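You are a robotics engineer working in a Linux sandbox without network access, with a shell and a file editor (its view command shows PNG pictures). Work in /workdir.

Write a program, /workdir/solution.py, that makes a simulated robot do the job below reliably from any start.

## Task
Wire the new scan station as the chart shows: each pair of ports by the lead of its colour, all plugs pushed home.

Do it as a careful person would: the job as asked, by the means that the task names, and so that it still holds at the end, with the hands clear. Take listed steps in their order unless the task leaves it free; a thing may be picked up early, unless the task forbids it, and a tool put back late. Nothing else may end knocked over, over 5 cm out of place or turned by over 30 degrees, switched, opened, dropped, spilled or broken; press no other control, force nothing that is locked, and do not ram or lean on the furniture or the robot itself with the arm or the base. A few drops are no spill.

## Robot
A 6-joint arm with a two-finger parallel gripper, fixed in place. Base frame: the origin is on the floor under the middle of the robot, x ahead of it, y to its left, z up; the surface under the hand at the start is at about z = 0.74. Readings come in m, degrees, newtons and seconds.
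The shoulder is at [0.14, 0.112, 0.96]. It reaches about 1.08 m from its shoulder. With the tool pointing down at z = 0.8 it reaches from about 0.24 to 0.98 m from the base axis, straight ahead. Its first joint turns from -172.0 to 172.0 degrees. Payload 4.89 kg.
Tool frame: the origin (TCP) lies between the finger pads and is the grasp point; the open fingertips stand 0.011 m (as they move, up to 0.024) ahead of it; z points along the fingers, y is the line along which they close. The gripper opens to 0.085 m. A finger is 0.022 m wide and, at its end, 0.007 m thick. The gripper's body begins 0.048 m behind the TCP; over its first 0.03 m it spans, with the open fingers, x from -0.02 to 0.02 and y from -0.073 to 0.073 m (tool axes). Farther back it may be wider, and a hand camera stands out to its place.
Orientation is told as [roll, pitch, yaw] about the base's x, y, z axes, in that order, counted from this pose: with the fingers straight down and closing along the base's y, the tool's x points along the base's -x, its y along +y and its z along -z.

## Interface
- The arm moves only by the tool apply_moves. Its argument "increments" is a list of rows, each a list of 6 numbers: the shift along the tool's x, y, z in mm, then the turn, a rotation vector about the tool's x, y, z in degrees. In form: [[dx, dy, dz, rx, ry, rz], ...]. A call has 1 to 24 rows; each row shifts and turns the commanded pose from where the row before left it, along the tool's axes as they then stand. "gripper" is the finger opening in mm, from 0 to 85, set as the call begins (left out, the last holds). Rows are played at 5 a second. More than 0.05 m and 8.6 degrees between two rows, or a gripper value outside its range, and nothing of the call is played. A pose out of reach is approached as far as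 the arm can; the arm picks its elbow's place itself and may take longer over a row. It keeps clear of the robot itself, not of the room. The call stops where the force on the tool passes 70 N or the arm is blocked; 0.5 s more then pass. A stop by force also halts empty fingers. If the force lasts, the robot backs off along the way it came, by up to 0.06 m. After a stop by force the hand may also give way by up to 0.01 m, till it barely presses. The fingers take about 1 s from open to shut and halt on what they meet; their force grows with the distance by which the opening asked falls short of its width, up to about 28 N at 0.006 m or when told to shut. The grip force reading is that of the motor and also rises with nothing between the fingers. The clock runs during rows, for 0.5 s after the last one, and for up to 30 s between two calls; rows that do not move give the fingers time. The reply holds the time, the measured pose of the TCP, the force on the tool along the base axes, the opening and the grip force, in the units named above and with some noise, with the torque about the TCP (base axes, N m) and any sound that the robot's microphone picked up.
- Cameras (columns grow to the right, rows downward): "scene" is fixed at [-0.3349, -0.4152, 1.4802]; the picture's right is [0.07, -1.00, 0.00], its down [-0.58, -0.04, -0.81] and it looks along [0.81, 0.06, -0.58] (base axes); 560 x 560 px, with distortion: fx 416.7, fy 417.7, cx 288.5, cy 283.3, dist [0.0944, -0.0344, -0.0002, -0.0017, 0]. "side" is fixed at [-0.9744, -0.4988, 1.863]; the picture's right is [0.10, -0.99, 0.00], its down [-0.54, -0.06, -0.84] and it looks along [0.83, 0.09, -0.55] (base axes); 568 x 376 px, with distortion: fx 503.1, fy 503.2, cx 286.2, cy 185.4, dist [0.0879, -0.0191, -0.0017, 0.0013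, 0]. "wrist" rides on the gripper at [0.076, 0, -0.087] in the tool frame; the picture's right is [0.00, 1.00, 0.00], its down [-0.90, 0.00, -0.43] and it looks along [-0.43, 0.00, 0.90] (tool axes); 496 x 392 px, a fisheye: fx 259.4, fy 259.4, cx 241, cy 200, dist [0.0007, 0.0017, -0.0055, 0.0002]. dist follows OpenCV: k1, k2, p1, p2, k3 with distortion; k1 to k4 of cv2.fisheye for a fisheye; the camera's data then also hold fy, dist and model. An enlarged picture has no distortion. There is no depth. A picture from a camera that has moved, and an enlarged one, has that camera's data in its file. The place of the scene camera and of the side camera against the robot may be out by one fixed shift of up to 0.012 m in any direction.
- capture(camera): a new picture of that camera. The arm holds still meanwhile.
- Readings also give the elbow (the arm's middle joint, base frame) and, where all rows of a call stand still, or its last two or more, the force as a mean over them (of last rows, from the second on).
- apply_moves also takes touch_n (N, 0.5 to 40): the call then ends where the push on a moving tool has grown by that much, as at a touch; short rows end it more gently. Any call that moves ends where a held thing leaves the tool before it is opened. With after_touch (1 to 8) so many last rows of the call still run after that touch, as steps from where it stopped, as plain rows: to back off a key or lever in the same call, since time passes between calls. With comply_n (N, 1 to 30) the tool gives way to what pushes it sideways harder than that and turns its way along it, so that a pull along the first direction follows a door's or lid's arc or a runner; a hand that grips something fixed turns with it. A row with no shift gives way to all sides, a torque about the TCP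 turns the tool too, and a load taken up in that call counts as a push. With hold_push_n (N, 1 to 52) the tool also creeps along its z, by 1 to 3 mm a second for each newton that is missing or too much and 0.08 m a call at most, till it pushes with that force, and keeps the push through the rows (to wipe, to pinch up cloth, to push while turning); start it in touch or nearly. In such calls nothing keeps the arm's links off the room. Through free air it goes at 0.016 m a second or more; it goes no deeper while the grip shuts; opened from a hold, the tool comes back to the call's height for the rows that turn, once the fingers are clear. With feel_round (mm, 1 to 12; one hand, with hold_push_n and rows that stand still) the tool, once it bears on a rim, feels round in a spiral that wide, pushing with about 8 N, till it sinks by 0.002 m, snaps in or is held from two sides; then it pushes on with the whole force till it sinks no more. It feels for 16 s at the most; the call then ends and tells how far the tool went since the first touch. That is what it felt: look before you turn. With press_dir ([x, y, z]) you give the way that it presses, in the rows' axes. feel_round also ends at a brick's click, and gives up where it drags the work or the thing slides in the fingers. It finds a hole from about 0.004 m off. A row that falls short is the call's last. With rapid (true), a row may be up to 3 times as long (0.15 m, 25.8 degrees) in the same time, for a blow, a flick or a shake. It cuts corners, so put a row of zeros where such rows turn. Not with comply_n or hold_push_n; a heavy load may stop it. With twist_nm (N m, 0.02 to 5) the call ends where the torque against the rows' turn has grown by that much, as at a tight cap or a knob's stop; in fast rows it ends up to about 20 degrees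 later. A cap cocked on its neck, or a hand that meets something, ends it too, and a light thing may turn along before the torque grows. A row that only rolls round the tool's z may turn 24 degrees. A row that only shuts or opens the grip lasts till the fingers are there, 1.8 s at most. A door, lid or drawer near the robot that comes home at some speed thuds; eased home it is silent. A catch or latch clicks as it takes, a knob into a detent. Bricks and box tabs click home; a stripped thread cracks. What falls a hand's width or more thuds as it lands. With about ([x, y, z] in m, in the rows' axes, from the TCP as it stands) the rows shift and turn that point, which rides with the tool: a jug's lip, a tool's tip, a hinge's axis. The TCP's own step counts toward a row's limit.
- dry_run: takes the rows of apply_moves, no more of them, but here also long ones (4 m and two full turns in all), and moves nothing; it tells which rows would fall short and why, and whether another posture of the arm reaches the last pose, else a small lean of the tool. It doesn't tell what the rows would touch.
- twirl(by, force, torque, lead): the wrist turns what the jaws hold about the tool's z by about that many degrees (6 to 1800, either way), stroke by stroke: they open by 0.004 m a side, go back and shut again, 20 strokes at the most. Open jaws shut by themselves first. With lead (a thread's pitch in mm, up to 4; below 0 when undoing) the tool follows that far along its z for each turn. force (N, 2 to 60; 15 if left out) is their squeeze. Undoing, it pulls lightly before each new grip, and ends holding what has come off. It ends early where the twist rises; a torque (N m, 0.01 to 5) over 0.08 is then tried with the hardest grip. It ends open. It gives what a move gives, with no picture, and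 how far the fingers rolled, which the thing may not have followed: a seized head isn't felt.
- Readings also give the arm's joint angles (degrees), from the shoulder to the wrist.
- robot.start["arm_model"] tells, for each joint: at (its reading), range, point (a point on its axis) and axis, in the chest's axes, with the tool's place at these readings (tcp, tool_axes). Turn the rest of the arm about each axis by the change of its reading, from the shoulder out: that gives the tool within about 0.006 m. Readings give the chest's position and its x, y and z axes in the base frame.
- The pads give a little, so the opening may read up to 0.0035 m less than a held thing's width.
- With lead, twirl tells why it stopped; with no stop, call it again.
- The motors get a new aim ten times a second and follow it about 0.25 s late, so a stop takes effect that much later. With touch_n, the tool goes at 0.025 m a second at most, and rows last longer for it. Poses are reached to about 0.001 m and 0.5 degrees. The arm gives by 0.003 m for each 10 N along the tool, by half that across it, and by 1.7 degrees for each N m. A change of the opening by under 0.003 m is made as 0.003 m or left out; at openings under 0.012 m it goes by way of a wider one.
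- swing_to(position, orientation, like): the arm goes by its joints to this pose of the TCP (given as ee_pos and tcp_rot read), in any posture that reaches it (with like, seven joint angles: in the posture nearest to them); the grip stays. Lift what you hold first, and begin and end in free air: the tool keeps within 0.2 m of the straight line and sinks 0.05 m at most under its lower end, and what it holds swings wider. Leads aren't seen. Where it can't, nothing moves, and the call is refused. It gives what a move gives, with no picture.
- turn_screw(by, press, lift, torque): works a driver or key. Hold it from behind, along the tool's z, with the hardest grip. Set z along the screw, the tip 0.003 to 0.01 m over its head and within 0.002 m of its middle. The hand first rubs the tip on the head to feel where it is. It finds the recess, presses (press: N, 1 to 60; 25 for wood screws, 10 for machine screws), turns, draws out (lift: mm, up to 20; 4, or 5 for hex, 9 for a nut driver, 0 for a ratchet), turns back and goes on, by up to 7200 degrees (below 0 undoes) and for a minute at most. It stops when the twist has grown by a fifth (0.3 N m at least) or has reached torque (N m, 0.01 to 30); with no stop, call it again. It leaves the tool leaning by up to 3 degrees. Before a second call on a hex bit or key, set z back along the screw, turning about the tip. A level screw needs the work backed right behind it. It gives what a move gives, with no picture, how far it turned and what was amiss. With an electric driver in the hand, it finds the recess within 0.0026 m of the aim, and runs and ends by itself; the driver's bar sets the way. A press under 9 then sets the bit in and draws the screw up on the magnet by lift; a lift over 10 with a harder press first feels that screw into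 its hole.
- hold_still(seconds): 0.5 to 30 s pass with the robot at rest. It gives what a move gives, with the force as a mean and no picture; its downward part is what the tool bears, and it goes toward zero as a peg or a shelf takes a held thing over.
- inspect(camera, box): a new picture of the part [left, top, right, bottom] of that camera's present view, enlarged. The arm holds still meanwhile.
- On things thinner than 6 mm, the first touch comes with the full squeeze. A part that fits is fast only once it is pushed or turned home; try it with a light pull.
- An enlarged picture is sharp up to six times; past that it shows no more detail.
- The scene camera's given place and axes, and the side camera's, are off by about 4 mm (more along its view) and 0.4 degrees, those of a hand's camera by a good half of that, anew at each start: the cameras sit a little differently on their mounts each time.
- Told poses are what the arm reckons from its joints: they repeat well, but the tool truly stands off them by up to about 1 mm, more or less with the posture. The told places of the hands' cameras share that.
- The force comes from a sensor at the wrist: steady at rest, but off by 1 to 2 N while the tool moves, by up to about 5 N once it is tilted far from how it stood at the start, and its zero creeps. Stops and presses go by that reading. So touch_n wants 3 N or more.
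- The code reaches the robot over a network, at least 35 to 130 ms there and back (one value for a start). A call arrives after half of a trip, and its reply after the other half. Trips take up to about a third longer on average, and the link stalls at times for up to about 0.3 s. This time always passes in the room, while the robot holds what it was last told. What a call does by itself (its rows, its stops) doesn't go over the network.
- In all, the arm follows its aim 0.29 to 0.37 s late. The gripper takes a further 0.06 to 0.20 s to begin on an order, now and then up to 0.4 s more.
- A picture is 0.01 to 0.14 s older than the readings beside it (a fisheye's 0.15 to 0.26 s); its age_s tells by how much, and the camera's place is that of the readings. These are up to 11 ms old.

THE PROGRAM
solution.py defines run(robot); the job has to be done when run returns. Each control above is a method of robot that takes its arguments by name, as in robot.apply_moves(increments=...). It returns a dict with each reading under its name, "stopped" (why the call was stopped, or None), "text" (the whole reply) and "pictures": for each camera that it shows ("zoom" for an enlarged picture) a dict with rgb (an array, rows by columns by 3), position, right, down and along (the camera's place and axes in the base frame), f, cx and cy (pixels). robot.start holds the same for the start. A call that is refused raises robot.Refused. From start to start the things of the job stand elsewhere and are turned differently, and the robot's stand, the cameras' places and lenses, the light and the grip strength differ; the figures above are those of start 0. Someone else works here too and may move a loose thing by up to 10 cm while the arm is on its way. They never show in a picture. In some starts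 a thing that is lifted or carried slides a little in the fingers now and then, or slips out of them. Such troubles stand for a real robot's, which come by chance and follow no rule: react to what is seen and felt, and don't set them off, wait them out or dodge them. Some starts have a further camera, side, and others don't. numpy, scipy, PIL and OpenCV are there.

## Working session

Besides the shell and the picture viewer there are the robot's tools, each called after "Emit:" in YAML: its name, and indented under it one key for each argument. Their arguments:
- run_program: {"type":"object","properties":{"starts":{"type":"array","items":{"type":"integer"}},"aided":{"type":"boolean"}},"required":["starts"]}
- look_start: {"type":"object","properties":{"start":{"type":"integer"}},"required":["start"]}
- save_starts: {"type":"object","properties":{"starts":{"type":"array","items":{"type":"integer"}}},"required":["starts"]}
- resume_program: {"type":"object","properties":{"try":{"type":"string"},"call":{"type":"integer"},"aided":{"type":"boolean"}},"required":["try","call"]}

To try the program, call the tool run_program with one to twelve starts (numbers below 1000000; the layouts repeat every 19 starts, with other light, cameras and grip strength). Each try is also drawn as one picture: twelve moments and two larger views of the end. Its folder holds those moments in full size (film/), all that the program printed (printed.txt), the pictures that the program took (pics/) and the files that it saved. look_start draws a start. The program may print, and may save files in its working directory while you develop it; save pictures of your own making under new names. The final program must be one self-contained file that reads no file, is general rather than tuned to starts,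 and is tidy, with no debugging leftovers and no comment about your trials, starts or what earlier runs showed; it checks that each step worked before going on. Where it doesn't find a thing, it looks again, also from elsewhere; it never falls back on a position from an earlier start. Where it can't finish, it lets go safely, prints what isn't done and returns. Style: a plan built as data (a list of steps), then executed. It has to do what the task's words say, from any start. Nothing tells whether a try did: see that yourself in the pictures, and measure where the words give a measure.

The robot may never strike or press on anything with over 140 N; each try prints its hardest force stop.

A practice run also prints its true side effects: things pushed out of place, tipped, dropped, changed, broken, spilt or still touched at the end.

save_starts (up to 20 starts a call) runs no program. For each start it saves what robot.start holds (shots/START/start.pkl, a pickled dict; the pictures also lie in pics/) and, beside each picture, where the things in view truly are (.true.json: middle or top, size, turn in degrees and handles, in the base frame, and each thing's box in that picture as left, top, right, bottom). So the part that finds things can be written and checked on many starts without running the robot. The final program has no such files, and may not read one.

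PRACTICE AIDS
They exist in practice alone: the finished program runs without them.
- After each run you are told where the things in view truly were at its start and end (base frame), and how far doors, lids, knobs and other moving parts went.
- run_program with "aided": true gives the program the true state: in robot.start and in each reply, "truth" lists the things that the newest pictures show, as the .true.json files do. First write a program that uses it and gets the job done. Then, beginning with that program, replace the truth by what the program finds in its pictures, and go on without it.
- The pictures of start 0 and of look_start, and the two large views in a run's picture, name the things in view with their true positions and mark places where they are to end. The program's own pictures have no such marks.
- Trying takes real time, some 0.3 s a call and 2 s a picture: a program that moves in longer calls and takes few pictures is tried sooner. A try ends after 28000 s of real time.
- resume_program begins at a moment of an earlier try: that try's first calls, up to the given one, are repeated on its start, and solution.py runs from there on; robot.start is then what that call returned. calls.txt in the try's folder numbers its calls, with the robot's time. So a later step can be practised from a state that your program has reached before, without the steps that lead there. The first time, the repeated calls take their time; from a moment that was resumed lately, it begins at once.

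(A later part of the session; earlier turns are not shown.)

```bash
cd /workdir && ls && wc -l src/*.py && cat build.sh && cat src/a_base.py
```

```text
base.py
build.sh
calls.py
endv.py
geo.py
lastpics.py
lay.py
lib.py
mkresume.py
mont.py
pic.py
pics
pv.py
rp.py
runs
shots
solution.py
src
src_009
src_011
src_013
src_014
start0
summ.py
sv.py
t1.py
t10.py
t11.py
t12.py
t13.py
t14.py
t15.py
t16.py
t2.py
t3.py
t4.py
t5.py
t6.py
t7.py
t8.py
t9.py
tmp
tugs.py
viz.py
  194 src/a_base.py
   73 src/b_station.py
   82 src/c_ports.py
  253 src/d_plugs.py
  108 src/e_chart.py
  146 src/e_table.py
  128 src/f_hand.py
  320 src/g_room.py
  403 src/m_main.py
   53 src/z_debug.py
 1760 total
#!/bin/bash
cd /workdir; cat src/[a-z]_*.py > lib.py; cp lib.py solution.py
"""Wires the scan station as its chart shows.

The program finds the row of devices, measures the ports with the hand camera, reads the
chart, and then plugs the leads in one plug at a time. Lengths are in metres. The station
frame has its origin on the table under the port TERMINAL 2, x to the right along the
fronts, y into the devices and z up.
"""
import functools
import itertools
from dataclasses import dataclass, field

import cv2
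import numpy as np
from PIL import Image, ImageDraw, ImageFont
from scipy import ndimage
from scipy.optimize import least_squares, linear_sum_assignment
from scipy.spatial.transform import Rotation

MM = 0.001
UP = np.array([0.0, 0.0, 1.0])
TABLE_Z = 0.74
TABLE_X, TABLE_Y = (-0.62, 0.68), (-0.335, -0.003)


# --------------------------------------------------------------------------- the things

@dataclass(frozen=True)
class Kind:
    """Measures of a type of plug and of the opening that takes it."""
    name: str
    width: float
    height: float
    tip: float
    tip_size: tuple
    hole: tuple


DC = Kind("DC", 13 * MM, 13 * MM, 10 * MM, (5.5 * MM, 5.5 * MM), (6.6 * MM, 6.6 * MM))
USB = Kind("USB", 18 * MM, 11 * MM, 9 * MM, (12 * MM, 4.5 * MM), (13.2 * MM, 5.7 * MM))
LAN = Kind("LAN", 16 * MM, 14 * MM, 13 * MM, (11.7 * MM, 8 * MM), (12.9 * MM, 9.2 * MM))
BODY = 28 * MM
BOOT = 10 * MM
CABLE = 4 * MM


@dataclass(frozen=True)
class Port:
    """A port: its name on the chart, its place along the fronts, and its device's shade."""
    name: str
    kind: Kind
    x: float
    dark: bool


@dataclass(frozen=True)
class Lead:
    """A lead and the two ports that the chart gives it, the left one first."""
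    colour: str
    ports: tuple

    @property
    def kind(self):
        return self.ports[0].kind

    def other(self, port):
        return self.ports[1 - self.ports.index(port)]


PORT_HEIGHT = 40 * MM
PORTS = (
    Port("PRINTER DC", DC, -350 * MM, False), Port("PRINTER USB", USB, -300 * MM, False),
    Port("POWER A", DC, -207 * MM, True), Port("POWER B", DC, -163 * MM, True),
    Port("TERMINAL DC", DC, -84 * MM, True), Port("TERMINAL 1", USB, -42 * MM, True),
    Port("TERMINAL 2", USB, 0.0, True), Port("TERMINAL 3", USB, 42 * MM, True),
    Port("TERMINAL LAN", LAN, 84 * MM, True), Port("NETWORK LAN", LAN, 168 * MM, False),
    Port("SCANNER USB", USB, 263 * MM, True), Port("SCALE USB", USB, 360 * MM, False))

# Housings as left, right, front, back and top in mm, then their grey value.
HOUSINGS = (
    (-390, -260, 0, 165, 90, 120), (-380, -270, 15, 125, 122, 45), (-233, -137, 0, 120, 74, 45),
    (-110, 110, 0, 85, 74, 45), (136, 200, 0, 86, 74, 200), (227, 299, 0, 96, 74, 40),
    (325, 465, 0, 150, 84, 90))


# ---------------------------------------------------------------------------- geometry

@dataclass
class Pose:
    """A place and three axes (the columns of R)."""
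    p: np.ndarray
    R: np.ndarray

    def __mul__(self, other):
        return Pose(self.p + self.R @ other.p, self.R @ other.R)

    def __call__(self, points):
        return np.asarray(points, float) @ self.R.T + self.p

    def inverse(self):
        return Pose(-self.R.T @ self.p, self.R.T)

    def nudged(self, step):
        """Shifted (mm) and turned (degrees) along its own axes."""
        step = np.asarray(step, float)
        return self * Pose(step[:3] * MM, Rotation.from_rotvec(np.radians(step[3:])).as_matrix())

    def shifted(self, shift):
        return Pose(self.p + shift, self.R)


HERE = Pose(np.zeros(3), np.eye(3))


def turn(axis, degrees):
    return Rotation.from_euler(axis, degrees, degrees=True).as_matrix()


def unit(v):
    v = np.asarray(v, float)
    return v / np.maximum(np.linalg.norm(v, axis=-1, keepdims=True), 1e-12)


def box_corners(low, high):
    return np.array(list(itertools.product(*zip(low, high))))


def grey(rgb):
    return cv2.cvtColor(np.asarray(rgb, np.float32), cv2.COLOR_RGB2GRAY)


def blur(image, sigma):
    return cv2.GaussianBlur(image, (0, 0), sigma)


class View:
    """A picture with its camera; the pose's axes are right, down and along."""

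    def __init__(self, picture, pose=None):
        self.picture = picture
        self.rgb = np.asarray(picture["rgb"], np.float32)
        self.pose = pose or Pose(np.array(picture["position"], float),
                                 np.array([picture[k] for k in ("right", "down", "along")], float).T)

    def at(self, pose):
        return View(self.picture, pose)

    def pixels(self, points, pose=None):
        pose, pic = pose or self.pose, self.picture
        x, y, z = np.moveaxis((np.asarray(points, float) - pose.p) @ pose.R, -1, 0)
        if pic.get("model") == "fisheye":
            r = np.hypot(x, y) + 1e-12
            t = np.arctan2(r, z)
            scale = t * np.polyval([*pic["dist"][::-1], 1], t * t) / r
            a, b = np.where(t < 1.1, x * scale, 9), y * scale
        else:
            z = np.maximum(z, 1e-6)
            a, b = x / z, y / z
            if pic.get("model"):
                k1, k2, p1, p2, k3 = pic["dist"]
                r2 = np.minimum(a * a + b * b, 1.5)
                scale = np.polyval([k3, k2, k1, 1], r2)
                a, b = (a * scale + 2 * p1 * a * b + p2 * (r2 + 2 * a * a),
                        b * scale + 2 * p2 * a * b + p1 * (r2 + 2 * b * b))
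        return np.stack([pic["f"] * a + pic["cx"], pic.get("fy", pic["f"]) * b + pic["cy"]], -1)

    def holds(self, uv, margin=0):
        rows, cols = self.rgb.shape[:2]
        return ((uv[..., 0] >= margin) & (uv[..., 0] <= cols - 1 - margin)
                & (uv[..., 1] >= margin) & (uv[..., 1] <= rows - 1 - margin))

    def plane(self, corner, right, down, shape, image=None):
        """The picture laid onto a plane's grid, and where it covers that grid."""
        rows, cols = np.indices(shape)
        uv = self.pixels(corner + cols[..., None] * right + rows[..., None] * down)
        return sample(self.rgb if image is None else image, uv), self.holds(uv)


def sample(image, uv):
    uv = np.clip(uv, -9999, 9999).astype(np.float32)
    return cv2.remap(image, uv[..., 0], uv[..., 1], cv2.INTER_LINEAR, borderMode=cv2.BORDER_REPLICATE)


def peak(scores):
    """The highest score with its column and row, to a fraction of a cell."""
    _, best, _, (x, y) = cv2.minMaxLoc(scores)
    if not (0 < x < scores.shape[1] - 1 and 0 < y < scores.shape[0] - 1):
        return -1.0, np.array([x, y], float)
    lines = (scores[y, x - 1:x + 2], scores[y - 1:y + 2, x])
    return best, np.array([x, y]) + [0.5 * (a - c) / min(a - 2 * b + c, -1e-9) for a, b, c in lines]


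class Trouble(Exception):
    """A step that did not work."""
```

```bash
cd /workdir && cat src/m_main.py
```

```text
# ------------------------------------------------------------------------------ the job

CARRY_HEIGHT = 72 * MM
CLEAR_HEIGHT = 0.16
STIFFNESS = 3.1 / MM
FIRST_PUSH, HARDEST_PUSH, LAST_PUSH = 24.0, 38.0, 17.0
GRIPS_PER_PORT = 9
TUGS_PER_GRIP = 3
ROUNDS = 100


@dataclass(frozen=True)
class Step:
    """One step of a plan: a method of Job and its arguments."""
    action: object
    arguments: tuple = ()


@dataclass
class Effort:
    """What has been tried with a port's plug: grips, places tugged at, and moves out of a cord's way."""
    grips: int = 0
    tugs: list = field(default_factory=list)
    moves: int = 0
    hindered: bool = False


def firm(held):
    """Whether enough of a plug lies between the pads at this pose in the tool's frame."""
    return held.p[0] > -12 * MM and held.p[2] < FINGERTIP + 4.5 * MM


class Job:
    """What is known of the station, and the steps that can be taken at it."""

    def __init__(self, robot):
        self.start = robot.start
        self.hand = Hand(robot)
        self.leads = []
        self.plugged = set()
        self.gaps = {}
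        self.unseated = {}
        self.unchecked = set()
        self.efforts = {port: Effort() for port in PORTS}
        self.table = None

    def execute(self, plan):
        for step in plan:
            step.action(self, *step.arguments)

    def travel(self, goal, **options):
        """Goes to a pose by way of a height at which the hand is clear of everything."""
        hand = self.hand
        height = max(CLEAR_HEIGHT, min(hand.pose.p[2], goal.p[2]))
        ways = [hand.within_reach(pose.shifted(UP * (height - pose.p[2])))
                for pose in (hand.pose, goal) if pose.p[2] < height - 0.01]
        hand.go(*ways, goal, **options)

    def look_down(self, aim, distance, radius, below=-20):
        self.travel(self.hand.facing(np.array(aim), hand_axes(AHEAD, 0), distance, below))
        return self.hand.zoom(np.array(aim), radius)

    # ---- getting to know the station

    def find_station(self):
        hand = self.hand
        views = [View(picture) for picture in self.start["pictures"].values()]
        for x in (0.0, -0.12, 0.12):
            station, _ = rough_station(views)
            hand.work_in(hand.base * station)
            hand.go(hand.facing([x, -0.02, 0], hand_axes(AHEAD, 0), 0.55), opening=0.085)
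            view = hand.picture()
            views.append(view.at(hand.base.inverse() * view.pose))
            station, score = rough_station(views[-1:], station)
            dbg("rough", score)
            if score > 0.3:
                hand.work_in(hand.base * station)
                middle = np.array([x, 0, PORT_HEIGHT])
                hand.go(hand.facing(middle, hand_axes(AHEAD, 25), 0.3))
                row = match_row(hand.zoom(middle, 0.15), HERE)
                if row is not None:
                    return hand.work_in(row)
        raise Trouble("the station was not found")

    def measure_ports(self):
        hand = self.hand
        for distance in (0.26, 0.22):
            views, sightings = [], []
            for x, swing, tilt in ((-0.11, 0, 20), (-0.25, 30, 15), (-0.285, 0, 20), (-0.15, -30, 40),
                                   (0.084, 0, 20), (0.15, 30, 40), (0.27, 0, 20), (0.22, -30, 15)):
                aim = np.array([x, 0, PORT_HEIGHT])
                hand.go(hand.facing(aim, hand_axes(AHEAD + swing, tilt), distance))
                views.append(hand.zoom(aim, 0.125))
                found = {port: find_port(views[-1], HERE, port, 7 * MM) for port in PORTS}
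                sightings.append({port: views[-1].pixels(place) for port, place in found.items() if place is not None})
            station, fix, _ = adjust(HERE, views, sightings)
            hand.work_in(station)
            hand.fix = hand.fix * fix
            dbg("station", hand.base.inverse().p / MM, yaw_of(hand.base.inverse().R), "fix", hand.fix.p / MM, np.degrees(Rotation.from_matrix(hand.fix.R).as_rotvec()), "rot", [len(s) for s in sightings])
            if sum(map(len, sightings)) >= 2 * len(PORTS):
                return
        raise Trouble("the ports could not be measured")

    def read_chart(self):
        hand = self.hand
        for aside, tilt, distance, radius in ((0, 40, 0.5, 0.25), (0, 35, 0.55, 0.34),
                                              (-0.1, 40, 0.55, 0.34), (0.1, 45, 0.55, 0.34)):
            aim = CHART + [aside, 0, 0]
            self.travel(hand.facing(aim, hand_axes(AHEAD, tilt), distance, -4))
            costs = chart_costs(hand.zoom(aim, radius))
            self.leads = [] if costs is None else chart_leads(costs) or []
            dbg("chart", [(l.colour, l.ports[0].name, l.ports[1].name) for l in self.leads])
            if self.leads:
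                return
        raise Trouble("the chart could not be read")

    def survey(self, aside, below):
        """Maps the table; returns the map and the loose plug for each open port whose plug shows."""
        places = sorted((0.33, 0.02, -0.3), reverse=self.hand.pose.p[0] > 0)
        views = [self.look_down((x + aside, -0.15, 0), 0.45, 0.2, below) for x in places]
        table, loose = TableMap(views, self.leads, self.plugged), {}
        self.table = table.table
        for lead in self.leads:
            loose.update(match_plugs(lead, table.plugs(lead, self.elusive(lead)), self.plugged))
        return table, {port: plug for port, plug in loose.items() if self.efforts[port].grips < GRIPS_PER_PORT}

    def elusive(self, lead):
        return any(self.efforts[port].grips > 1 for port in lead.ports if port not in self.plugged)

    def check_ports(self):
        """Looks at the ports that are in doubt; a plug is home if it snapped in and has not crept out since."""
        if "pop" in self.hand.heard:
            self.hand.heard.discard("pop")
            self.unchecked |= self.plugged
        doubts = [(lead, port) for lead in self.leads for port in lead.ports if port in self.unchecked]
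        for lead, port in sorted(doubts, key=lambda doubt: doubt[1].x, reverse=self.hand.pose.p[0] > 0):
            plug, gap = self.plug_in_port(lead, port)
            if port not in self.plugged or gap > min(1 * MM, self.gaps.setdefault(port, gap) + 0.7 * MM):
                self.plugged.discard(port)
                self.gaps.pop(port, None)
                if plug is not None:
                    self.unseated[port] = plug
            self.unchecked.discard(port)

    def plug_in_port(self, lead, port):
        """The pose of the plug that shows in a port, or None, and how far it stands out."""
        picture = PlugPicture(self.look_down(plug_at(port).p, 0.2, 0.04, -15), lead, self.table, FRONT)
        plug, support = fit_plug(picture, plug_at(port), IN_PORT)
        dbg(" in port", port.name, (plug.p - plug_at(port).p) / MM, ANG(plug.R), support); SHOW(picture, plug)
        return (plug, plug_at(port).p[1] - plug.p[1]) if support > 0.55 else (None, np.inf)

    # ---- handling a plug

    def examine(self, lead, near):
        """Looks at a loose plug from above; returns its pose, the map round it, and the camera's place."""
        view = self.look_down((near[0], min(near[1] - 0.03, -0.07), 0), 0.3, 0.13)
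        table = TableMap([view], self.leads, self.plugged)
        plugs = [plug for plug in table.plugs(lead, self.elusive(lead)) if np.linalg.norm(plug.p - near) < 25 * MM]
        if not plugs:
            raise Trouble(f"the {lead.colour} plug is not where it was")
        picture = PlugPicture(view, lead, table.table)
        plug, support = fit_plug(picture, plugs[0], FROM_ABOVE)
        dbg(" above", plug.p / MM, ANG(plug.R), support, "moved", (plug.p - near) / MM); SHOW(picture, plug)
        self.table = table.table
        return plug if support > 0.4 else plugs[0], table, view.pose.p

    def descend(self, grip):
        """Lowers the open fingers to a grip, feeling for anything that stops them short of it."""
        hand = self.hand
        hand.go(grip.nudged([0, 0, -17, 0, 0, 0]), step=CARRY, within=1 * MM)
        hand.play(hand.rows([grip], 3 * MM) + [STILL] * 2, touch_n=6)
        dbg(" landed", hand.stopped is None, (hand.pose.p - grip.p) / MM)
        if np.linalg.norm(hand.pose.p - grip.p) > 2.5 * MM:
            raise Trouble("a finger landed on something")

    def let_go(self, width):
        """Opens the fingers a little and draws them up along their length."""
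        hand = self.hand
        hand.grip(width + PLAY)
        hand.go(hand.pose.nudged([0, 0, -48, 0, 0, 0]), step=CARRY, opening=width + PLAY)

    def tug(self, tug):
        """Takes a lead by its cord or by a plug's tip and moves it, but no farther than it comes freely."""
        hand = self.hand
        self.travel(tug.grip.nudged([0, 0, -48, 0, 0, 0]), opening=tug.width + PLAY)
        try:
            self.descend(tug.grip)
            if not hand.grip(0) or hand.opening < 1 * MM:
                raise Trouble("the fingers missed the lead")
            dbg(" cord", hand.opening / MM)
            hand.play(hand.rows(tug.path, 5 * MM) + [STILL] * 2, touch_n=5)
            dbg(" drawn", hand.stopped is None, (hand.pose.p - tug.path[-1].p) / MM, hand.force)
            hand.shift((tug.grip.p[2] + 1.5 * MM - hand.pose.p[2]) * UP, 5 * MM, touch_n=4)
        finally:
            self.let_go(max(tug.width, hand.opening))

    def pick(self, lead, poses, tilt, raised):
        """Grips a plug, which has about one of these poses, after a close look; returns its pose in the tool's frame."""
        hand, kind = self.hand, lead.kind
        self.travel(grip_pose(poses[0], kind.height, tilt).nudged([0, 0, -48, 0, 0, 0]), opening=kind.width + PLAY)
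        picture = PlugPicture(hand.zoom(poses[0].p, 0.036), lead, self.table)
        plug, support = best_fit(picture, poses, ON_TABLE)
        dbg(" close", plug.p / MM, ANG(plug.R), support); fit_plug(picture, plug, ON_TABLE); SHOW(picture, plug)
        if support < 0.55:
            raise Trouble(f"the {lead.colour} plug does not show clearly")
        self.descend(grip_pose(plug, kind.height, tilt, raised))
        shut = hand.grip(0)
        held = hand.pose.inverse() * plug
        dbg(" grip", hand.opening / MM, held.p / MM)
        if not (shut and hand.holds(kind.width) and firm(held)):
            raise Trouble(f"the fingers do not hold the {lead.colour} plug well")
        hand.go(hand.pose.shifted(2 * MM * UP - 22 * MM * unit(plug.R[:, 0] * [1, 1, 0])), step=CAREFUL)
        ahead = unit(held.R[:, 0] * [1, 0, 1])
        return Pose(held.p * [1, 0, 1], np.array([ahead, [0, 1, 0], np.cross(ahead, [0, 1, 0])]).T)

    def carry(self, held, goal):
        """Takes the held plug back from the fronts, over the other plugs and down to a pose."""
        hand = self.hand
        plug = hand.pose * held
        back = plug.shifted([0, min(0, -45 * MM - plug.p[1]), 0])
        over = Pose(np.array([goal.p[0], min(goal.p[1], -60 * MM), CARRY_HEIGHT]), goal.R)
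        path = back, back.shifted(UP * (CARRY_HEIGHT - back.p[2])), over, goal
        hand.go(*[pose * held.inverse() for pose in path], step=CARRY)

    def measure_held(self, lead, port, held):
        """Measures how the plug sits in the fingers; returns that pose and the picture."""
        hand = self.hand
        guess = hand.pose * held
        view = hand.zoom(guess([4 * MM, 0, 0]), 0.03)
        picture = PlugPicture(view, lead, self.table, SIDES)
        plug, support = best_fit(picture, [guess.nudged([0, 0, 0, 0, droop, 0]) for droop in (0, 15, -15)], IN_HAND)
        change = guess.inverse() * plug  # DEV
        dbg(" held", change.p / MM, ANG(change.R), support); fit_plug(picture, plug, IN_HAND); SHOW(picture, plug)
        if not hand.holds(lead.kind.width) or support < 0.6:
            raise Trouble(f"the {lead.colour} plug does not show in the fingers")
        seat = hand.pose.inverse() * plug
        home = plug_at(port) * seat.inverse()
        fits = 7 < np.degrees(np.arcsin(home.R[1, 2])) < 45 and home([-11 * MM, 0, FINGERTIP])[1] < -1.5 * MM
        if not (firm(seat) and fits):
            raise Trouble(f"the {lead.colour} plug has slid in the fingers")
        return seat, view

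    def push_home(self, kind, held):
        """Pushes the plug into the port ahead of it, eases off, and tells whether it snapped home."""
        hand = self.hand
        free = hand.force
        hand.heard.discard("snap")

        def depth():
            return (hand.pose * held)([BODY / 2 + kind.tip, 0, 0])[1]

        def push():
            return (free - hand.force)[1]

        hand.shift([0, 8 * MM, 0], 2 * MM)
        dbg(" push", depth() / MM, hand.force - free, hand.heard)
        for _ in range(10):
            limit = LAST_PUSH if "snap" in hand.heard else HARDEST_PUSH if depth() > 3 * MM else FIRST_PUSH
            if push() > limit - 4 or depth() > kind.tip + 5 * MM:
                break
            hand.shift([0, min(5 * MM, (limit - push()) / STIFFNESS), 0], 2 * MM)
            dbg(" push", depth() / MM, hand.force - free, hand.heard)
        for _ in range(3):
            if push() < 4:
                break
            hand.shift([0, (2 - push()) / STIFFNESS, 0], 4 * MM)
            dbg(" ease", depth() / MM, hand.force - free, hand.heard)
        return "snap" in hand.heard

    def insert(self, lead, port, held):
        hand = self.hand
        self.carry(held, plug_at(port, 16 * MM))
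        for lift in (0, 1.2 * MM, -1.2 * MM):
            held, view = self.measure_held(lead, port, held)
            seen = find_port(view, HERE, port, 2.5 * MM)
            offset = lift * UP + (0 if seen is None else seen - port_place(port))
            dbg(" port", seen is not None, offset / MM)
            hand.go(plug_at(port, 3 * MM).shifted(offset) * held.inverse(), step=CAREFUL, within=0.35 * MM)
            self.unchecked.add(port)
            if self.push_home(lead.kind, held):
                self.plugged.add(port)
                return
            hand.go(plug_at(port, 16 * MM) * held.inverse(), step=CAREFUL)
        raise Trouble(f"the {lead.colour} plug does not go into {port.name}")

    def lay_down(self, lead, held, place):
        """Puts the held plug back on the table, feeling for it."""
        hand = self.hand
        goal = lying([place.p[0], min(place.p[1], -80 * MM)], yaw_of(place.R), lead.kind.height)
        self.carry(held, goal.shifted(18 * MM * UP))
        hand.shift(-17.5 * MM * UP, 3 * MM, touch_n=4)

    def plug_in(self, lead, port, poses, tilt, raised=False):
        """Takes a plug to its port; if that fails, leaves it on the table."""
        held, effort = None, self.efforts[port]
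        try:
            effort.hindered = True
            held = self.pick(lead, poses, tilt, raised)
            effort.hindered = False
            self.insert(lead, port, held)
        except Trouble:
            if held is not None and self.hand.squeeze > 10 and self.hand.opening > CABLE:
                self.lay_down(lead, held, poses[0])
            raise
        finally:
            self.let_go(lead.kind.width)

    # ---- the steps of the wiring

    def connect(self, lead, port, near):
        """Plugs in a loose plug or, if the fingers have no room there, draws it into the open."""
        dbg("==", lead.colour, port.name, near / MM)
        effort = self.efforts[port]
        effort.grips += 1
        plug, table, eye = self.examine(lead, near)
        tilt, room = Clutter(table, lead, plug).choose(plug, lead.kind.width, lead.kind.height, PLUG_TILTS)
        dbg(" room", tilt, room / MM, effort)
        if (room < 0.5 * MM or effort.hindered) and len(effort.tugs) < TUGS_PER_GRIP * effort.grips:
            tug = TugChoice(lead, plug, table, effort.tugs).best()
            if tug is not None:
                effort.grips, effort.hindered = effort.grips - 1, False
                effort.tugs.append(tug.place)
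                return self.tug(tug)
        if tilt is None:
            raise Trouble(f"there is no room to grip the {lead.colour} plug")
        self.plug_in(lead, port, propped(plug, eye), tilt, raised=room < -1 * MM)

    def make_way(self, lead, port, near, coming):
        """Moves a loose plug from where cords are going to hang, if there is a better place for it."""
        dbg("==", lead.colour, port.name, near / MM, "make way")
        self.efforts[port].moves += 1
        plug, table, _ = self.examine(lead, near)
        tug = TugChoice(lead, plug, table, [], coming).best()
        if tug is not None and tug.worth > 3 * MM:
            self.tug(tug)

    def reseat(self, lead, port):
        """Takes a plug that stands out of its port and plugs it in afresh."""
        dbg("==", lead.colour, port.name, "reseat")
        self.efforts[port].grips += 1
        self.unchecked.add(port)
        self.plug_in(lead, port, [self.unseated.pop(port)], PLUG_TILTS[0])

    def open_ports(self):
        return [(lead, port) for lead in self.leads for port in lead.ports
                if port not in self.plugged and self.efforts[port].grips < GRIPS_PER_PORT]

    def wiring_plan(self):
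        """The steps that are left as things lie now: unseated plugs first, or else the loose ones."""
        ports = self.open_ports()
        plan = [Step(Job.reseat, (lead, port)) for lead, port in ports if port in self.unseated]
        if plan:
            return plan
        surveys = []
        for aside, below in ((0.0, -22), (0.1, -10), (-0.1, -16)):
            surveys.append(self.survey(aside, below))
            table, loose = max(surveys, key=lambda survey: len(survey[1]))
            if len(loose) == len(ports):
                break
        if not loose:
            for _, port in ports:
                self.efforts[port].grips += 1
                self.unchecked.add(port)
            raise Trouble("a loose plug does not show")
        forecast = Forecast(self.leads, loose, table)
        dbg("order", [(l.colour, p.name) for l, p in forecast.order()])
        plan = [Step(Job.make_way, (lead, port, loose[port].p, coming))
                for lead, port, coming in forecast.endangered() if self.efforts[port].moves < 1]
        return plan + [Step(Job.connect, (lead, port, loose[port].p)) for lead, port in forecast.order()]

    def wire(self):
        """Takes the first step of a fresh plan until a look at all ports leaves nothing to be tried."""
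        for _ in range(ROUNDS):
            try:
                if not self.open_ports():
                    self.unchecked |= self.plugged
                self.check_ports()
                if not self.open_ports():
                    return
                self.execute(self.wiring_plan()[:1])
            except Trouble as trouble:
                print(f"Trying again: {trouble}.")
                dbg("TROUBLE", trouble)

    def stand_clear(self):
        self.travel(self.hand.facing(np.array([0, -0.15, 0]), hand_axes(AHEAD, 0), 0.45, -22))


WORK = [Step(Job.find_station), Step(Job.measure_ports), Step(Job.read_chart), Step(Job.wire)]
FINISH = [Step(Job.stand_clear)]


def run(robot):
    job = Job(robot)
    for plan in (WORK, FINISH):
        try:
            job.execute(plan)
        except Trouble as trouble:
            print(f"Stopped: {trouble}.")
    missing = [port.name for port in PORTS if port not in job.plugged]
    print("Not plugged: " + ", ".join(missing) if missing else "All plugs are home.")
```

```bash
cd /workdir && cat src/f_hand.py src/g_room.py
```

```text
# ----------------------------------------------------------------------------- the hand

DOWN = np.diag([-1.0, 1.0, -1.0])
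STILL = [0.0] * 6
FAST, CARRY, CAREFUL = 45 * MM, 22 * MM, 8 * MM
FINGERTIP = 24 * MM


def hand_axes(heading, tilt):
    """Fingers down, the camera behind them, leaning so that they point ahead by tilt (degrees)."""
    return turn("z", heading) @ turn("y", -tilt) @ DOWN


class Hand:
    """The arm, its gripper and its camera, driven by poses in a working frame."""

    def __init__(self, robot):
        self.robot = robot
        self.base, self.fix = HERE, HERE
        self.heard = set()
        self.take(robot.start)
        self.lens = View(robot.start["pictures"]["wrist"])
        self.mount = self.pose.inverse() * self.lens.pose
        chest = Pose(np.array(robot.start["chest position"]), np.array(robot.start["chest axes"]).T)
        self.shoulder = chest(robot.start["arm_model"]["point"][0])

    def work_in(self, frame):
        """Makes a frame, given in the present working frame, the working frame."""
        self.base = frame.inverse() * self.base
        self.pose = frame.inverse() * self.pose

    def take(self, reply):
        axes = Rotation.from_euler("xyz", reply["tcp_rot"], degrees=True).as_matrix() @ DOWN
        self.pose = self.base * Pose(np.array(reply["ee_pos"], float), axes)
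        self.force = self.base.R @ reply["ft_force"]
        self.opening, self.squeeze = reply["gripper_width"], reply["grasp_force"]
        self.stopped = reply["stopped"]

    def call(self, control, **arguments):
        """Calls one of the robot's controls and notes the sounds in its reply."""
        try:
            reply = control(**arguments)
        except self.robot.Refused as refusal:
            raise Trouble(f"the robot refused a call ({refusal})") from refusal
        self.heard |= {sound for sound in ("snap", "pop") if sound in str(reply.get("heard"))}
        return reply

    @property
    def camera(self):
        return self.pose * self.mount * self.fix

    def slack(self, pose):
        """How much farther the arm could stretch with the tool at this pose."""
        wrist = pose([0, 0, -0.242]) - self.base(self.shoulder)
        return 0.817 - np.hypot(np.sqrt(max(wrist[:2] @ wrist[:2] - 0.13 ** 2, 0)) - 0.1, wrist[2])

    def within_reach(self, pose):
        """The pose, drawn toward the robot as far as the arm needs."""
        inward = unit((self.base(self.shoulder) - pose.p) * [1, 1, 0])
        return pose.shifted(inward * max(0, 1.1 * (0.02 - self.slack(pose))))

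    def rows(self, path, step):
        """Rows that lead along straight lines through the poses of the path."""
        rows, at = [], self.pose
        for goal in path:
            spin = Rotation.from_matrix(at.R.T @ goal.R).as_rotvec()
            shift = goal.p - at.p
            count = int(max(np.linalg.norm(shift) / step, np.degrees(np.linalg.norm(spin)) / 7)) + 1
            for k in range(count):
                axes = at.R @ Rotation.from_rotvec(spin * k / count).as_matrix()
                rows.append([float(v) / count for v in (*(axes.T @ shift / MM), *np.degrees(spin))])
            at = goal
        return rows

    def play(self, rows, **options):
        """Plays the rows and tells whether they ran to their end."""
        for first in range(0, len(rows), 24):
            self.take(self.call(self.robot.apply_moves, increments=rows[first:first + 24], **options))
            if self.stopped:
                return False
        return True

    def go(self, *path, step=FAST, within=4 * MM, opening=None):
        """Moves through free air and checks that the hand got there."""
        options = {} if opening is None else {"gripper": float(opening / MM)}
        for _ in range(3):
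            if not self.play(self.rows(path, step) + [STILL] * 2, **options):
                raise Trouble(f"a move was stopped: {self.stopped}")
            miss = np.linalg.norm(self.pose.p - path[-1].p)
            if miss <= within:
                return
            path, step = path[-1:], min(step, CARRY)
        if miss > within + 3 * MM:
            raise Trouble("a pose is out of reach")

    def shift(self, shift, step, **options):
        """Shifts the commanded pose, also under load; tells whether it ran to its end."""
        return self.play(self.rows([self.pose.shifted(shift)], step) + [STILL] * 2, **options)

    def grip(self, opening):
        """Opens or shuts the fingers; tells whether that ran to its end."""
        return self.play([STILL] * 4, gripper=float(opening / MM))

    def holds(self, width):
        return self.squeeze > 10 and abs(self.opening - width) < 1.5 * MM

    def view(self, reply, name):
        view = View(reply["pictures"][name])
        return view.at(self.base * view.pose * self.fix)

    def picture(self):
        return self.view(self.call(self.robot.capture, camera="wrist"), "wrist")

    def zoom(self, point, radius):
        """An enlarged picture of what lies within the radius of a point."""
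        rows, cols = self.lens.rgb.shape[:2]
        angle = np.arctan2(radius, np.linalg.norm(point - self.camera.p))
        half = np.clip(self.lens.picture["f"] * angle, 41, rows / 2 - 1)
        u, v = np.clip(self.lens.pixels(point, self.camera), half, [cols - half, rows - half])
        box = [int(value) for value in (u - half, v - half, u + half, v + half)]
        return self.view(self.call(self.robot.inspect, camera="wrist", box=box), "zoom")

    def facing(self, point, axes, distance, below=0.0):
        """The pose from which the camera sees the point that many degrees below its middle."""
        mount = self.mount * self.fix
        sight = axes @ mount.R @ turn("x", -below)[:, 2]
        return self.within_reach(Pose(point - sight * distance - axes @ mount.p, axes))


# ------------------------------------------------------- room for the hand, and the order

PLAY = 8 * MM
LEG = 162 * MM
CORD = 414 * MM
AHEAD = 90.0
PLUG_TILTS, TUG_TILTS = (12, 20, 28), (0, 12, 24)
NOTHING = np.zeros((0, 3))

# Parts of the hand in mm: where each begins over the fingertips, how far it reaches ahead
# and behind, and how far it stands out beyond the face of a pad.
HAND_PARTS = np.array([(-5, 11, 11, 7), (6, 11, 11, 14), (40, 20, 20, 18), (50, 14, 14, 33),
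                       (72, 20, 20, 52), (90, 38, 38, 30), (110, 65, 96, 32)]) * MM
FINGERS = np.array([(-5, 11, 11, 9)]) * MM


def grip_pose(thing, thickness, tilt, raised=False):
    """Where the tool grips a plug or a cord; if raised, the fingertips stay above cords on the table."""
    tilt += max(np.degrees(np.arcsin(thing.R[2, 0])), 0)
    axes = hand_axes(yaw_of(thing.R), tilt)
    tip = thing([-2.5 * MM, 0, -0.22 * thickness])
    tip[2] = max(tip[2], (4.6 if raised else 1.1) * MM + 11 * MM * np.sin(np.radians(tilt)))
    return Pose(tip - axes[:, 2] * FINGERTIP, axes)


def clearance(grip, width, points, parts):
    """How far the points are from the parts of the hand as it comes down, open, to a grip."""
    x, y, z = ((points - grip.p) @ grip.R).T
    low, ahead, behind, side = parts.T[..., None]
    gaps = np.max([-x - ahead, x - behind, abs(y) - (width + PLAY) / 2 - side, z + low - FINGERTIP], 0)
    return gaps.min(initial=0.1)


def plug_gaps(plug, kind, points):
    """How far each point is from a plug, as seen from above."""
    x, y, _ = plug.inverse()(points).T
    return np.max([x - BODY / 2 - kind.tip, -x - BODY / 2, abs(y) - kind.width / 2], 0)


def astray(pose):
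    """By how many degrees a pose's heading is off the way into the ports."""
    return abs((yaw_of(pose.R) - AHEAD + 180) % 360 - 180)


def body_points(plug, kind):
    return plug(list(itertools.product(np.linspace(-BODY, BODY, 7) / 2, np.linspace(-kind.width, kind.width, 5) / 2,
                                       [kind.height / 2])))


def housing_points():
    points = [(x, front, z) for left, right, front, _, top, _ in HOUSINGS
              for x in range(left, right + 1, 12) for z in (10, 40, top)]
    return np.array(points + [(x, 95, z) for x in range(-100, 101, 20) for z in (130, 180, 230)]) * MM


def tender_points(ports):
    """Points on plugged plugs and the cord right behind them, where a touch would lever them out."""
    points = [NOTHING]
    for port in ports:
        for along in np.arange(BODY / 2, -BODY / 2 - BOOT - 20 * MM, -7 * MM):
            side = port.kind.width / 2 if along > -BODY / 2 - MM else CABLE
            points.append(plug_at(port)([(along, across, 6 * MM) for across in (-side, side)]))
    return np.concatenate(points)


def bridged(points, plug, kind):
    """A lead's points, with more where it runs across a plug, on which it does not show."""
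    near = points[plug_gaps(plug, kind, points) < 14 * MM]
    middles = np.unique(np.round((near[:, None] + near).reshape(-1, 3) / (4 * MM)) * 2 * MM, axis=0)
    return np.r_[points, middles[plug_gaps(plug, kind, middles) < 0]]


class Clutter:
    """Points on what is round a loose plug and a stretch of its cord.

    loose is every other plug and cord, solid the loose plugs, on which a finger must not land,
    and fast what the hand must not touch at all.
    """

    def __init__(self, table, lead, plug, cord=()):
        self.solid = np.concatenate([NOTHING, *(body_points(body, other.kind) for other in table.spots
                                                for body in table.plugs(other, faint=True)
                                                if other is not lead or np.linalg.norm(body.p - plug.p) > 12 * MM)])
        others = [table.points(lead, plug, cord) if other is lead else table.points(other) for other in table.spots]
        self.loose = np.concatenate([self.solid, *(bridged(points, plug, lead.kind) for points in others)])
        self.fast = np.r_[housing_points(), tender_points(table.plugged)]

    def safety(self, grip, width):
        return clearance(grip, width, self.fast, HAND_PARTS) - 3 * MM

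    def room(self, grip, width):
        return min(clearance(grip, width, self.loose, FINGERS), self.safety(grip, width))

    def choose(self, thing, width, thickness, tilts):
        """The first tilt that has room, or else the safe one with the most, and its room; None if none is safe."""
        grips = {tilt: grip_pose(thing, thickness, tilt) for tilt in tilts if astray(thing) < 140}
        rooms = {tilt: self.room(grip, width) for tilt, grip in grips.items()
                 if self.safety(grip, width) > 0 and clearance(grip, width, self.solid, FINGERS) > -4 * MM}
        tilt = max(rooms, key=lambda tilt: min(rooms[tilt], 1.5 * MM), default=None)
        return tilt, rooms.get(tilt, -np.inf)


@dataclass(frozen=True)
class Tug:
    """A grip on a lead, the hand's path from there, and what that is worth.

    Place 0 is a plug's tip, and the others are on its cord.
    """
    place: int
    width: float
    grip: Pose
    path: list
    worth: float
    info: tuple = ()  # DEV


class TugChoice:
    """Weighs the ways of drawing a loose plug into the open, and clear of cords that are to come."""
    SHARES = (0.33, 0.66, 1)

    def __init__(self, lead, plug, table, used, coming=NOTHING):
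        self.kind, self.plug, self.used, self.coming = lead.kind, plug, used, coming
        self.cord = table.cord(lead, plug)
        self.clutter = Clutter(table, lead, plug, self.cord)
        self.anchors = [plug_at(port)([-BODY / 2 - BOOT, 0, 0]) for port in lead.ports if port in table.plugged]
        self.wanted = 25 * MM if len(coming) else min(12 + 5 * len(used), 25) * MM
        gaps = plug_gaps(plug, lead.kind, self.clutter.loose)
        self.beside = self.clutter.loose[gaps > 0]
        self.on_top = gaps.min(initial=0) > -2 * MM and len(table.bare(lead, plug)) >= min(len(self.cord), 6)
        hooked = np.concatenate([NOTHING, *(table.points(other) for other, behind in table.beneath(lead, plug).items()
                                            if behind < 90 * MM)])
        self.across = np.sign(plug.inverse()(hooked[plug_gaps(plug, lead.kind, hooked) < 12 * MM])[:, 1].sum())

    def gain(self, poses, lift):
        """The room for gripping the plug after it has passed these poses, less if it would drag something along."""
        heights, end, kind = self.beside[:, 2] - lift, poses[-1], self.kind
        in_way = self.beside[(heights > -8 * MM) & (heights < kind.height)]
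        passing = min(plug_gaps(pose, kind, in_way).min(initial=0) for pose in poses)
        grip = grip_pose(end, kind.height, PLUG_TILTS[0])
        room = min(self.clutter.room(grip, kind.width), clearance(grip, kind.width, self.coming, FINGERS))
        return min(room, self.wanted, end.p[1] + 230 * MM) + 1.5 * passing - 0.4 * MM * max(astray(end) - 70, 0)

    def taut(self, before, after, length):
        return any(np.linalg.norm(after - anchor) > max(length, np.linalg.norm(before - anchor))
                   for anchor in self.anchors)

    def moves(self, place, piece):
        """For a grip at this place: what is moved, its nudge, the plug's nudge, and the height of the lift."""
        if place == 0:
            for back, side in itertools.product(range(-40, 41, 20), range(-90, 91, 15)):
                nudge = np.array([-back, side, 0, 0, 0, 0.45 * side])
                yield self.plug, nudge, nudge, (28 if self.on_top else 4) * MM
        else:
            following = np.clip(1.15 - 0.18 * place, 0.1, 1)
            for back, side in itertools.product(range(0, 121, 20), range(-90, 91, 15) if place < 6 else [0]):
                nudge = np.array([-back, side, 0, 0, 0, 0])
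                yield piece, nudge, nudge * [1, following, 1, 1, 1, 1], 7 * MM

    def tugs(self, place, piece):
        """The safe tugs with a grip on this piece of the lead."""
        clutter, width = self.clutter, 2 * CABLE if place else self.kind.tip_size[0]
        facing = piece if astray(piece) < 100 else piece.nudged([-5, 0, 0, 0, 0, 180])
        tilt, room = clutter.choose(facing, width, CABLE, TUG_TILTS)
        if tilt is None:
            return
        grip = grip_pose(facing, CABLE, tilt)
        base = 2 * min(room, 2 * MM) + 4 * min(room, 0) - (0.5 * abs(place - 1) + 6 * self.used.count(place)) * MM
        for moved, nudge, plug_nudge, lift in self.moves(place, piece):
            path = [(moved.nudged(share * nudge) * moved.inverse() * grip).shifted(lift * UP)
                    for share in (0, *self.SHARES)]
            length, end = np.hypot(*nudge[:2]) * MM, path[-1].shifted(-lift * UP)
            if (length < 25 * MM or self.taut(grip.p, end.p, CORD - (50 + 12 * place) * MM) or end.p[1] < -0.3
                    or min(clutter.safety(pose, width) for pose in (*path, end)) < 2 * MM):
                continue
            gain = self.gain([self.plug.nudged(share * plug_nudge) for share in self.SHARES], lift)
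            sweep = min(0, *(clutter.room(pose, width) for pose in (*path[1:-1], end)))
            untwists = place == 0 and self.on_top and nudge[1] * self.across > 0
            worth = base + gain + 0.3 * sweep - 0.04 * length + 12 * MM * untwists
            tug = Tug(place, width, grip, path, worth)
            object.__setattr__(tug, "info", (place, *map(int, nudge[:2]), "lift", round(lift / MM), "tilt", tilt, "room", round(float(room / MM), 1), "gain", round(float(gain / MM), 1), "worth", round(float(worth / MM), 1), int(self.across)))  # DEV
            yield tug

    def best(self):
        """The best tug, or None if none is safe."""
        tip = lying(self.plug([BODY / 2 + 14 * MM, 0, 0]), yaw_of(self.plug.R), CABLE)
        tugs = [tug for place, piece in enumerate([tip, *self.cord[2::2]]) for tug in self.tugs(place, piece)]
        dbg(" tug", max(tugs, key=lambda tug: tug.worth).info if tugs else None)
        return max(tugs, key=lambda tug: tug.worth, default=None)


def match_plugs(lead, plugs, plugged):
    """Gives each loose plug of a lead the open port on its side, so that the cord gets no twist."""
    ports = [port for port in lead.ports if port not in plugged]
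    if len(plugs) == 2:
        left = plugs[0].R[:, 1] + plugs[1].R[:, 1]
        plugs = sorted(plugs, key=lambda plug: -plug.p @ left)
    elif plugs:
        ports = sorted(ports, key=lambda port: abs(port.x - plugs[0].p[0]))
    return dict(zip(ports, plugs))


def line(*corners):
    return np.concatenate([np.linspace(a, b, int(np.linalg.norm(b - a) / (3 * MM)) + 2)
                           for a, b in zip(corners, corners[1:])])


def foreseen(lead, loose, plugged):
    """How a lead will lie once these of its ports are plugged: points on the cord that hangs
    from them, points on the rest of it, and the pose of its loose plug."""
    boot, bend = (np.array([-BODY / 2 - BOOT - back, 0, 0]) for back in (0, 15 * MM))
    far = bend - [LEG, 0, 0]
    ends = [plug_at(port) for port in plugged]
    rest, plug = NOTHING, None
    if len(plugged) == 2:
        left, right = ends
        reach = (right.p[0] - left.p[0]) / 2 - 30 * MM
        depth = np.sqrt(max(LEG ** 2 - reach ** 2, 0))
        hanging = line(left(boot), left(bend), left(bend - [depth, reach, 0]),
                       right(bend - [depth, -reach, 0]), right(bend), right(boot))
    else:
        (end,), (port,) = ends, plugged
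        pull = loose[port](far) - end(bend)
        hanging = line(end(boot), end(bend), end(bend) + LEG * unit(pull))
        plug = loose.get(lead.other(port))
        if plug is not None:
            plug = plug.shifted(plug.R[:, 0] * 0.8 * max(0, np.linalg.norm(pull) - LEG - 70 * MM))
            half = np.array([BODY, lead.kind.width, 0]) / 2
            rest = line(hanging[-1], plug(far), plug.p, *plug(box_corners(-half, half)))
            rest[:, 2] = CABLE
    hanging[:, 2] = cord_height(hanging, plugged)
    return hanging, rest, plug


class Forecast:
    """Foresees how the leads lie as they are plugged in, to find the order that hinders the hand least.

    loose gives the pose of the plug for each port that is to be plugged. A state tells for each
    lead which of those ports are done.
    """

    def __init__(self, leads, loose, table):
        self.leads, self.loose, self.table = leads, loose, table
        self.housings = housing_points()
        self.beneath = {port: table.beneath(lead, loose[port]) for lead in leads for port in lead.ports
                        if port in loose}
        self.lie, self.hindrance, self.twist, self.best = map(
            functools.cache, (self.lie, self.hindrance, self.twist, self.best))

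    def lie(self, lead, done):
        """A lead's hanging cord, the rest of it, its loose plug if that has moved, and its tender points."""
        plugged = tuple(port for port in lead.ports if port in done or port in self.table.plugged)
        if not done:
            return self.table.points(lead), NOTHING, None, tender_points(plugged)
        return *foreseen(lead, self.loose, plugged), tender_points(plugged)

    def plug(self, lead, port, done):
        return self.lie(lead, done)[2] if done else self.loose[port]

    def drag(self, lead, port, other, done):
        """How surely taking a plug away drags along those plugs of another lead that lie upon its cord."""
        nearness = sum(ramp(self.beneath[end].get(lead, 1.0), 240 * MM, 100 * MM)
                       for end in other.ports if end in self.loose and end not in done)
        return nearness * (0.3 + ramp(abs(port.x - self.loose[port].p[0]), 20 * MM, 120 * MM))

    def hindrance(self, lead, port, own, other, done):
        """How much a lead hinders the plugging of a port, for two tilts of the hand."""
        plug, width = self.plug(lead, port, own), lead.kind.width
        hanging, rest, _, tender = self.lie(other, done)
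        if other is lead:
            cords, tender = hanging if own else self.table.points(lead, plug), np.r_[tender, self.housings]
        else:
            cords = np.r_[hanging, rest]
        costs = []
        for tilt in PLUG_TILTS[:2]:
            grip, ready = (grip_pose(pose, lead.kind.height, tilt) for pose in (plug, plug_at(port, 8 * MM)))
            gaps = np.array([clearance(grip, width, cords, FINGERS), clearance(grip, width, tender, HAND_PARTS),
                             clearance(ready, width, cords, FINGERS) if other is not lead else 0.1])
            costs.append([1, 2, 1] @ (0.3 * ramp(gaps, 30 * MM, 0) ** 2 + ramp(gaps, 8 * MM, 0)))
        return np.array(costs) + self.drag(lead, port, other, done)

    def twist(self, lead, port):
        """How surely the cord from this port, if plugged first, comes to lie across the lead's other end."""
        hanging, _, plug, _ = self.lie(lead, frozenset([port]))
        if plug is None:
            return 0
        passing = hanging[np.argmin(abs(hanging[:, 1] - plug.p[1]))]
        return ramp((passing - plug.p)[0] * np.sign(port.x - lead.other(port).x), 40 * MM, 10 * MM)

    def best(self, state):
        """The least cost of going on from a state, and that order of leads and ports."""
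        choices = []
        for k, (lead, own) in enumerate(zip(self.leads, state)):
            waiting = sum(len(done) + len(self.table.plugged & set(other.ports)) == 1
                          for other, done in zip(self.leads, state) if other is not lead)
            for port in lead.ports:
                if port in self.loose and port not in own:
                    costs = sum(self.hindrance(lead, port, own, other, done) for other, done in zip(self.leads, state))
                    cost = min(costs + [0, 0.08]) + 0.08 * waiting + (0 if own else 1.5 * self.twist(lead, port))
                    later, order = self.best((*state[:k], own | {port}, *state[k + 1:]))
                    choices.append((cost + later, ((lead, port), *order)))
        return min(choices, key=lambda choice: choice[0], default=(0.0, ()))

    def order(self):
        return self.best((frozenset(),) * len(self.leads))[1]

    def endangered(self):
        """The uncovered plugs that the first lead would bury before their turn, with the cords that hang by then."""
        order = self.order()
        first = order[0][0]
        for k, (lead, port) in enumerate(order):
            done = {other: frozenset(end for _, end in order[:k] if end in other.ports) for other in self.leads}
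            plug, later = self.loose[port], self.plug(lead, port, done[lead])
            grip = grip_pose(later, lead.kind.height, PLUG_TILTS[0])
            if (lead is not first and np.linalg.norm(later.p - plug.p) < 15 * MM
                    and clearance(grip, lead.kind.width, self.lie(first, done[first])[0], FINGERS) < 0
                    and len(self.table.bare(lead, plug)) >= min(len(self.table.cord(lead, plug)), 12)):
                yield lead, port, np.concatenate([self.lie(other, done[other])[0] for other in self.leads
                                                  if other is not lead and done[other]])
```

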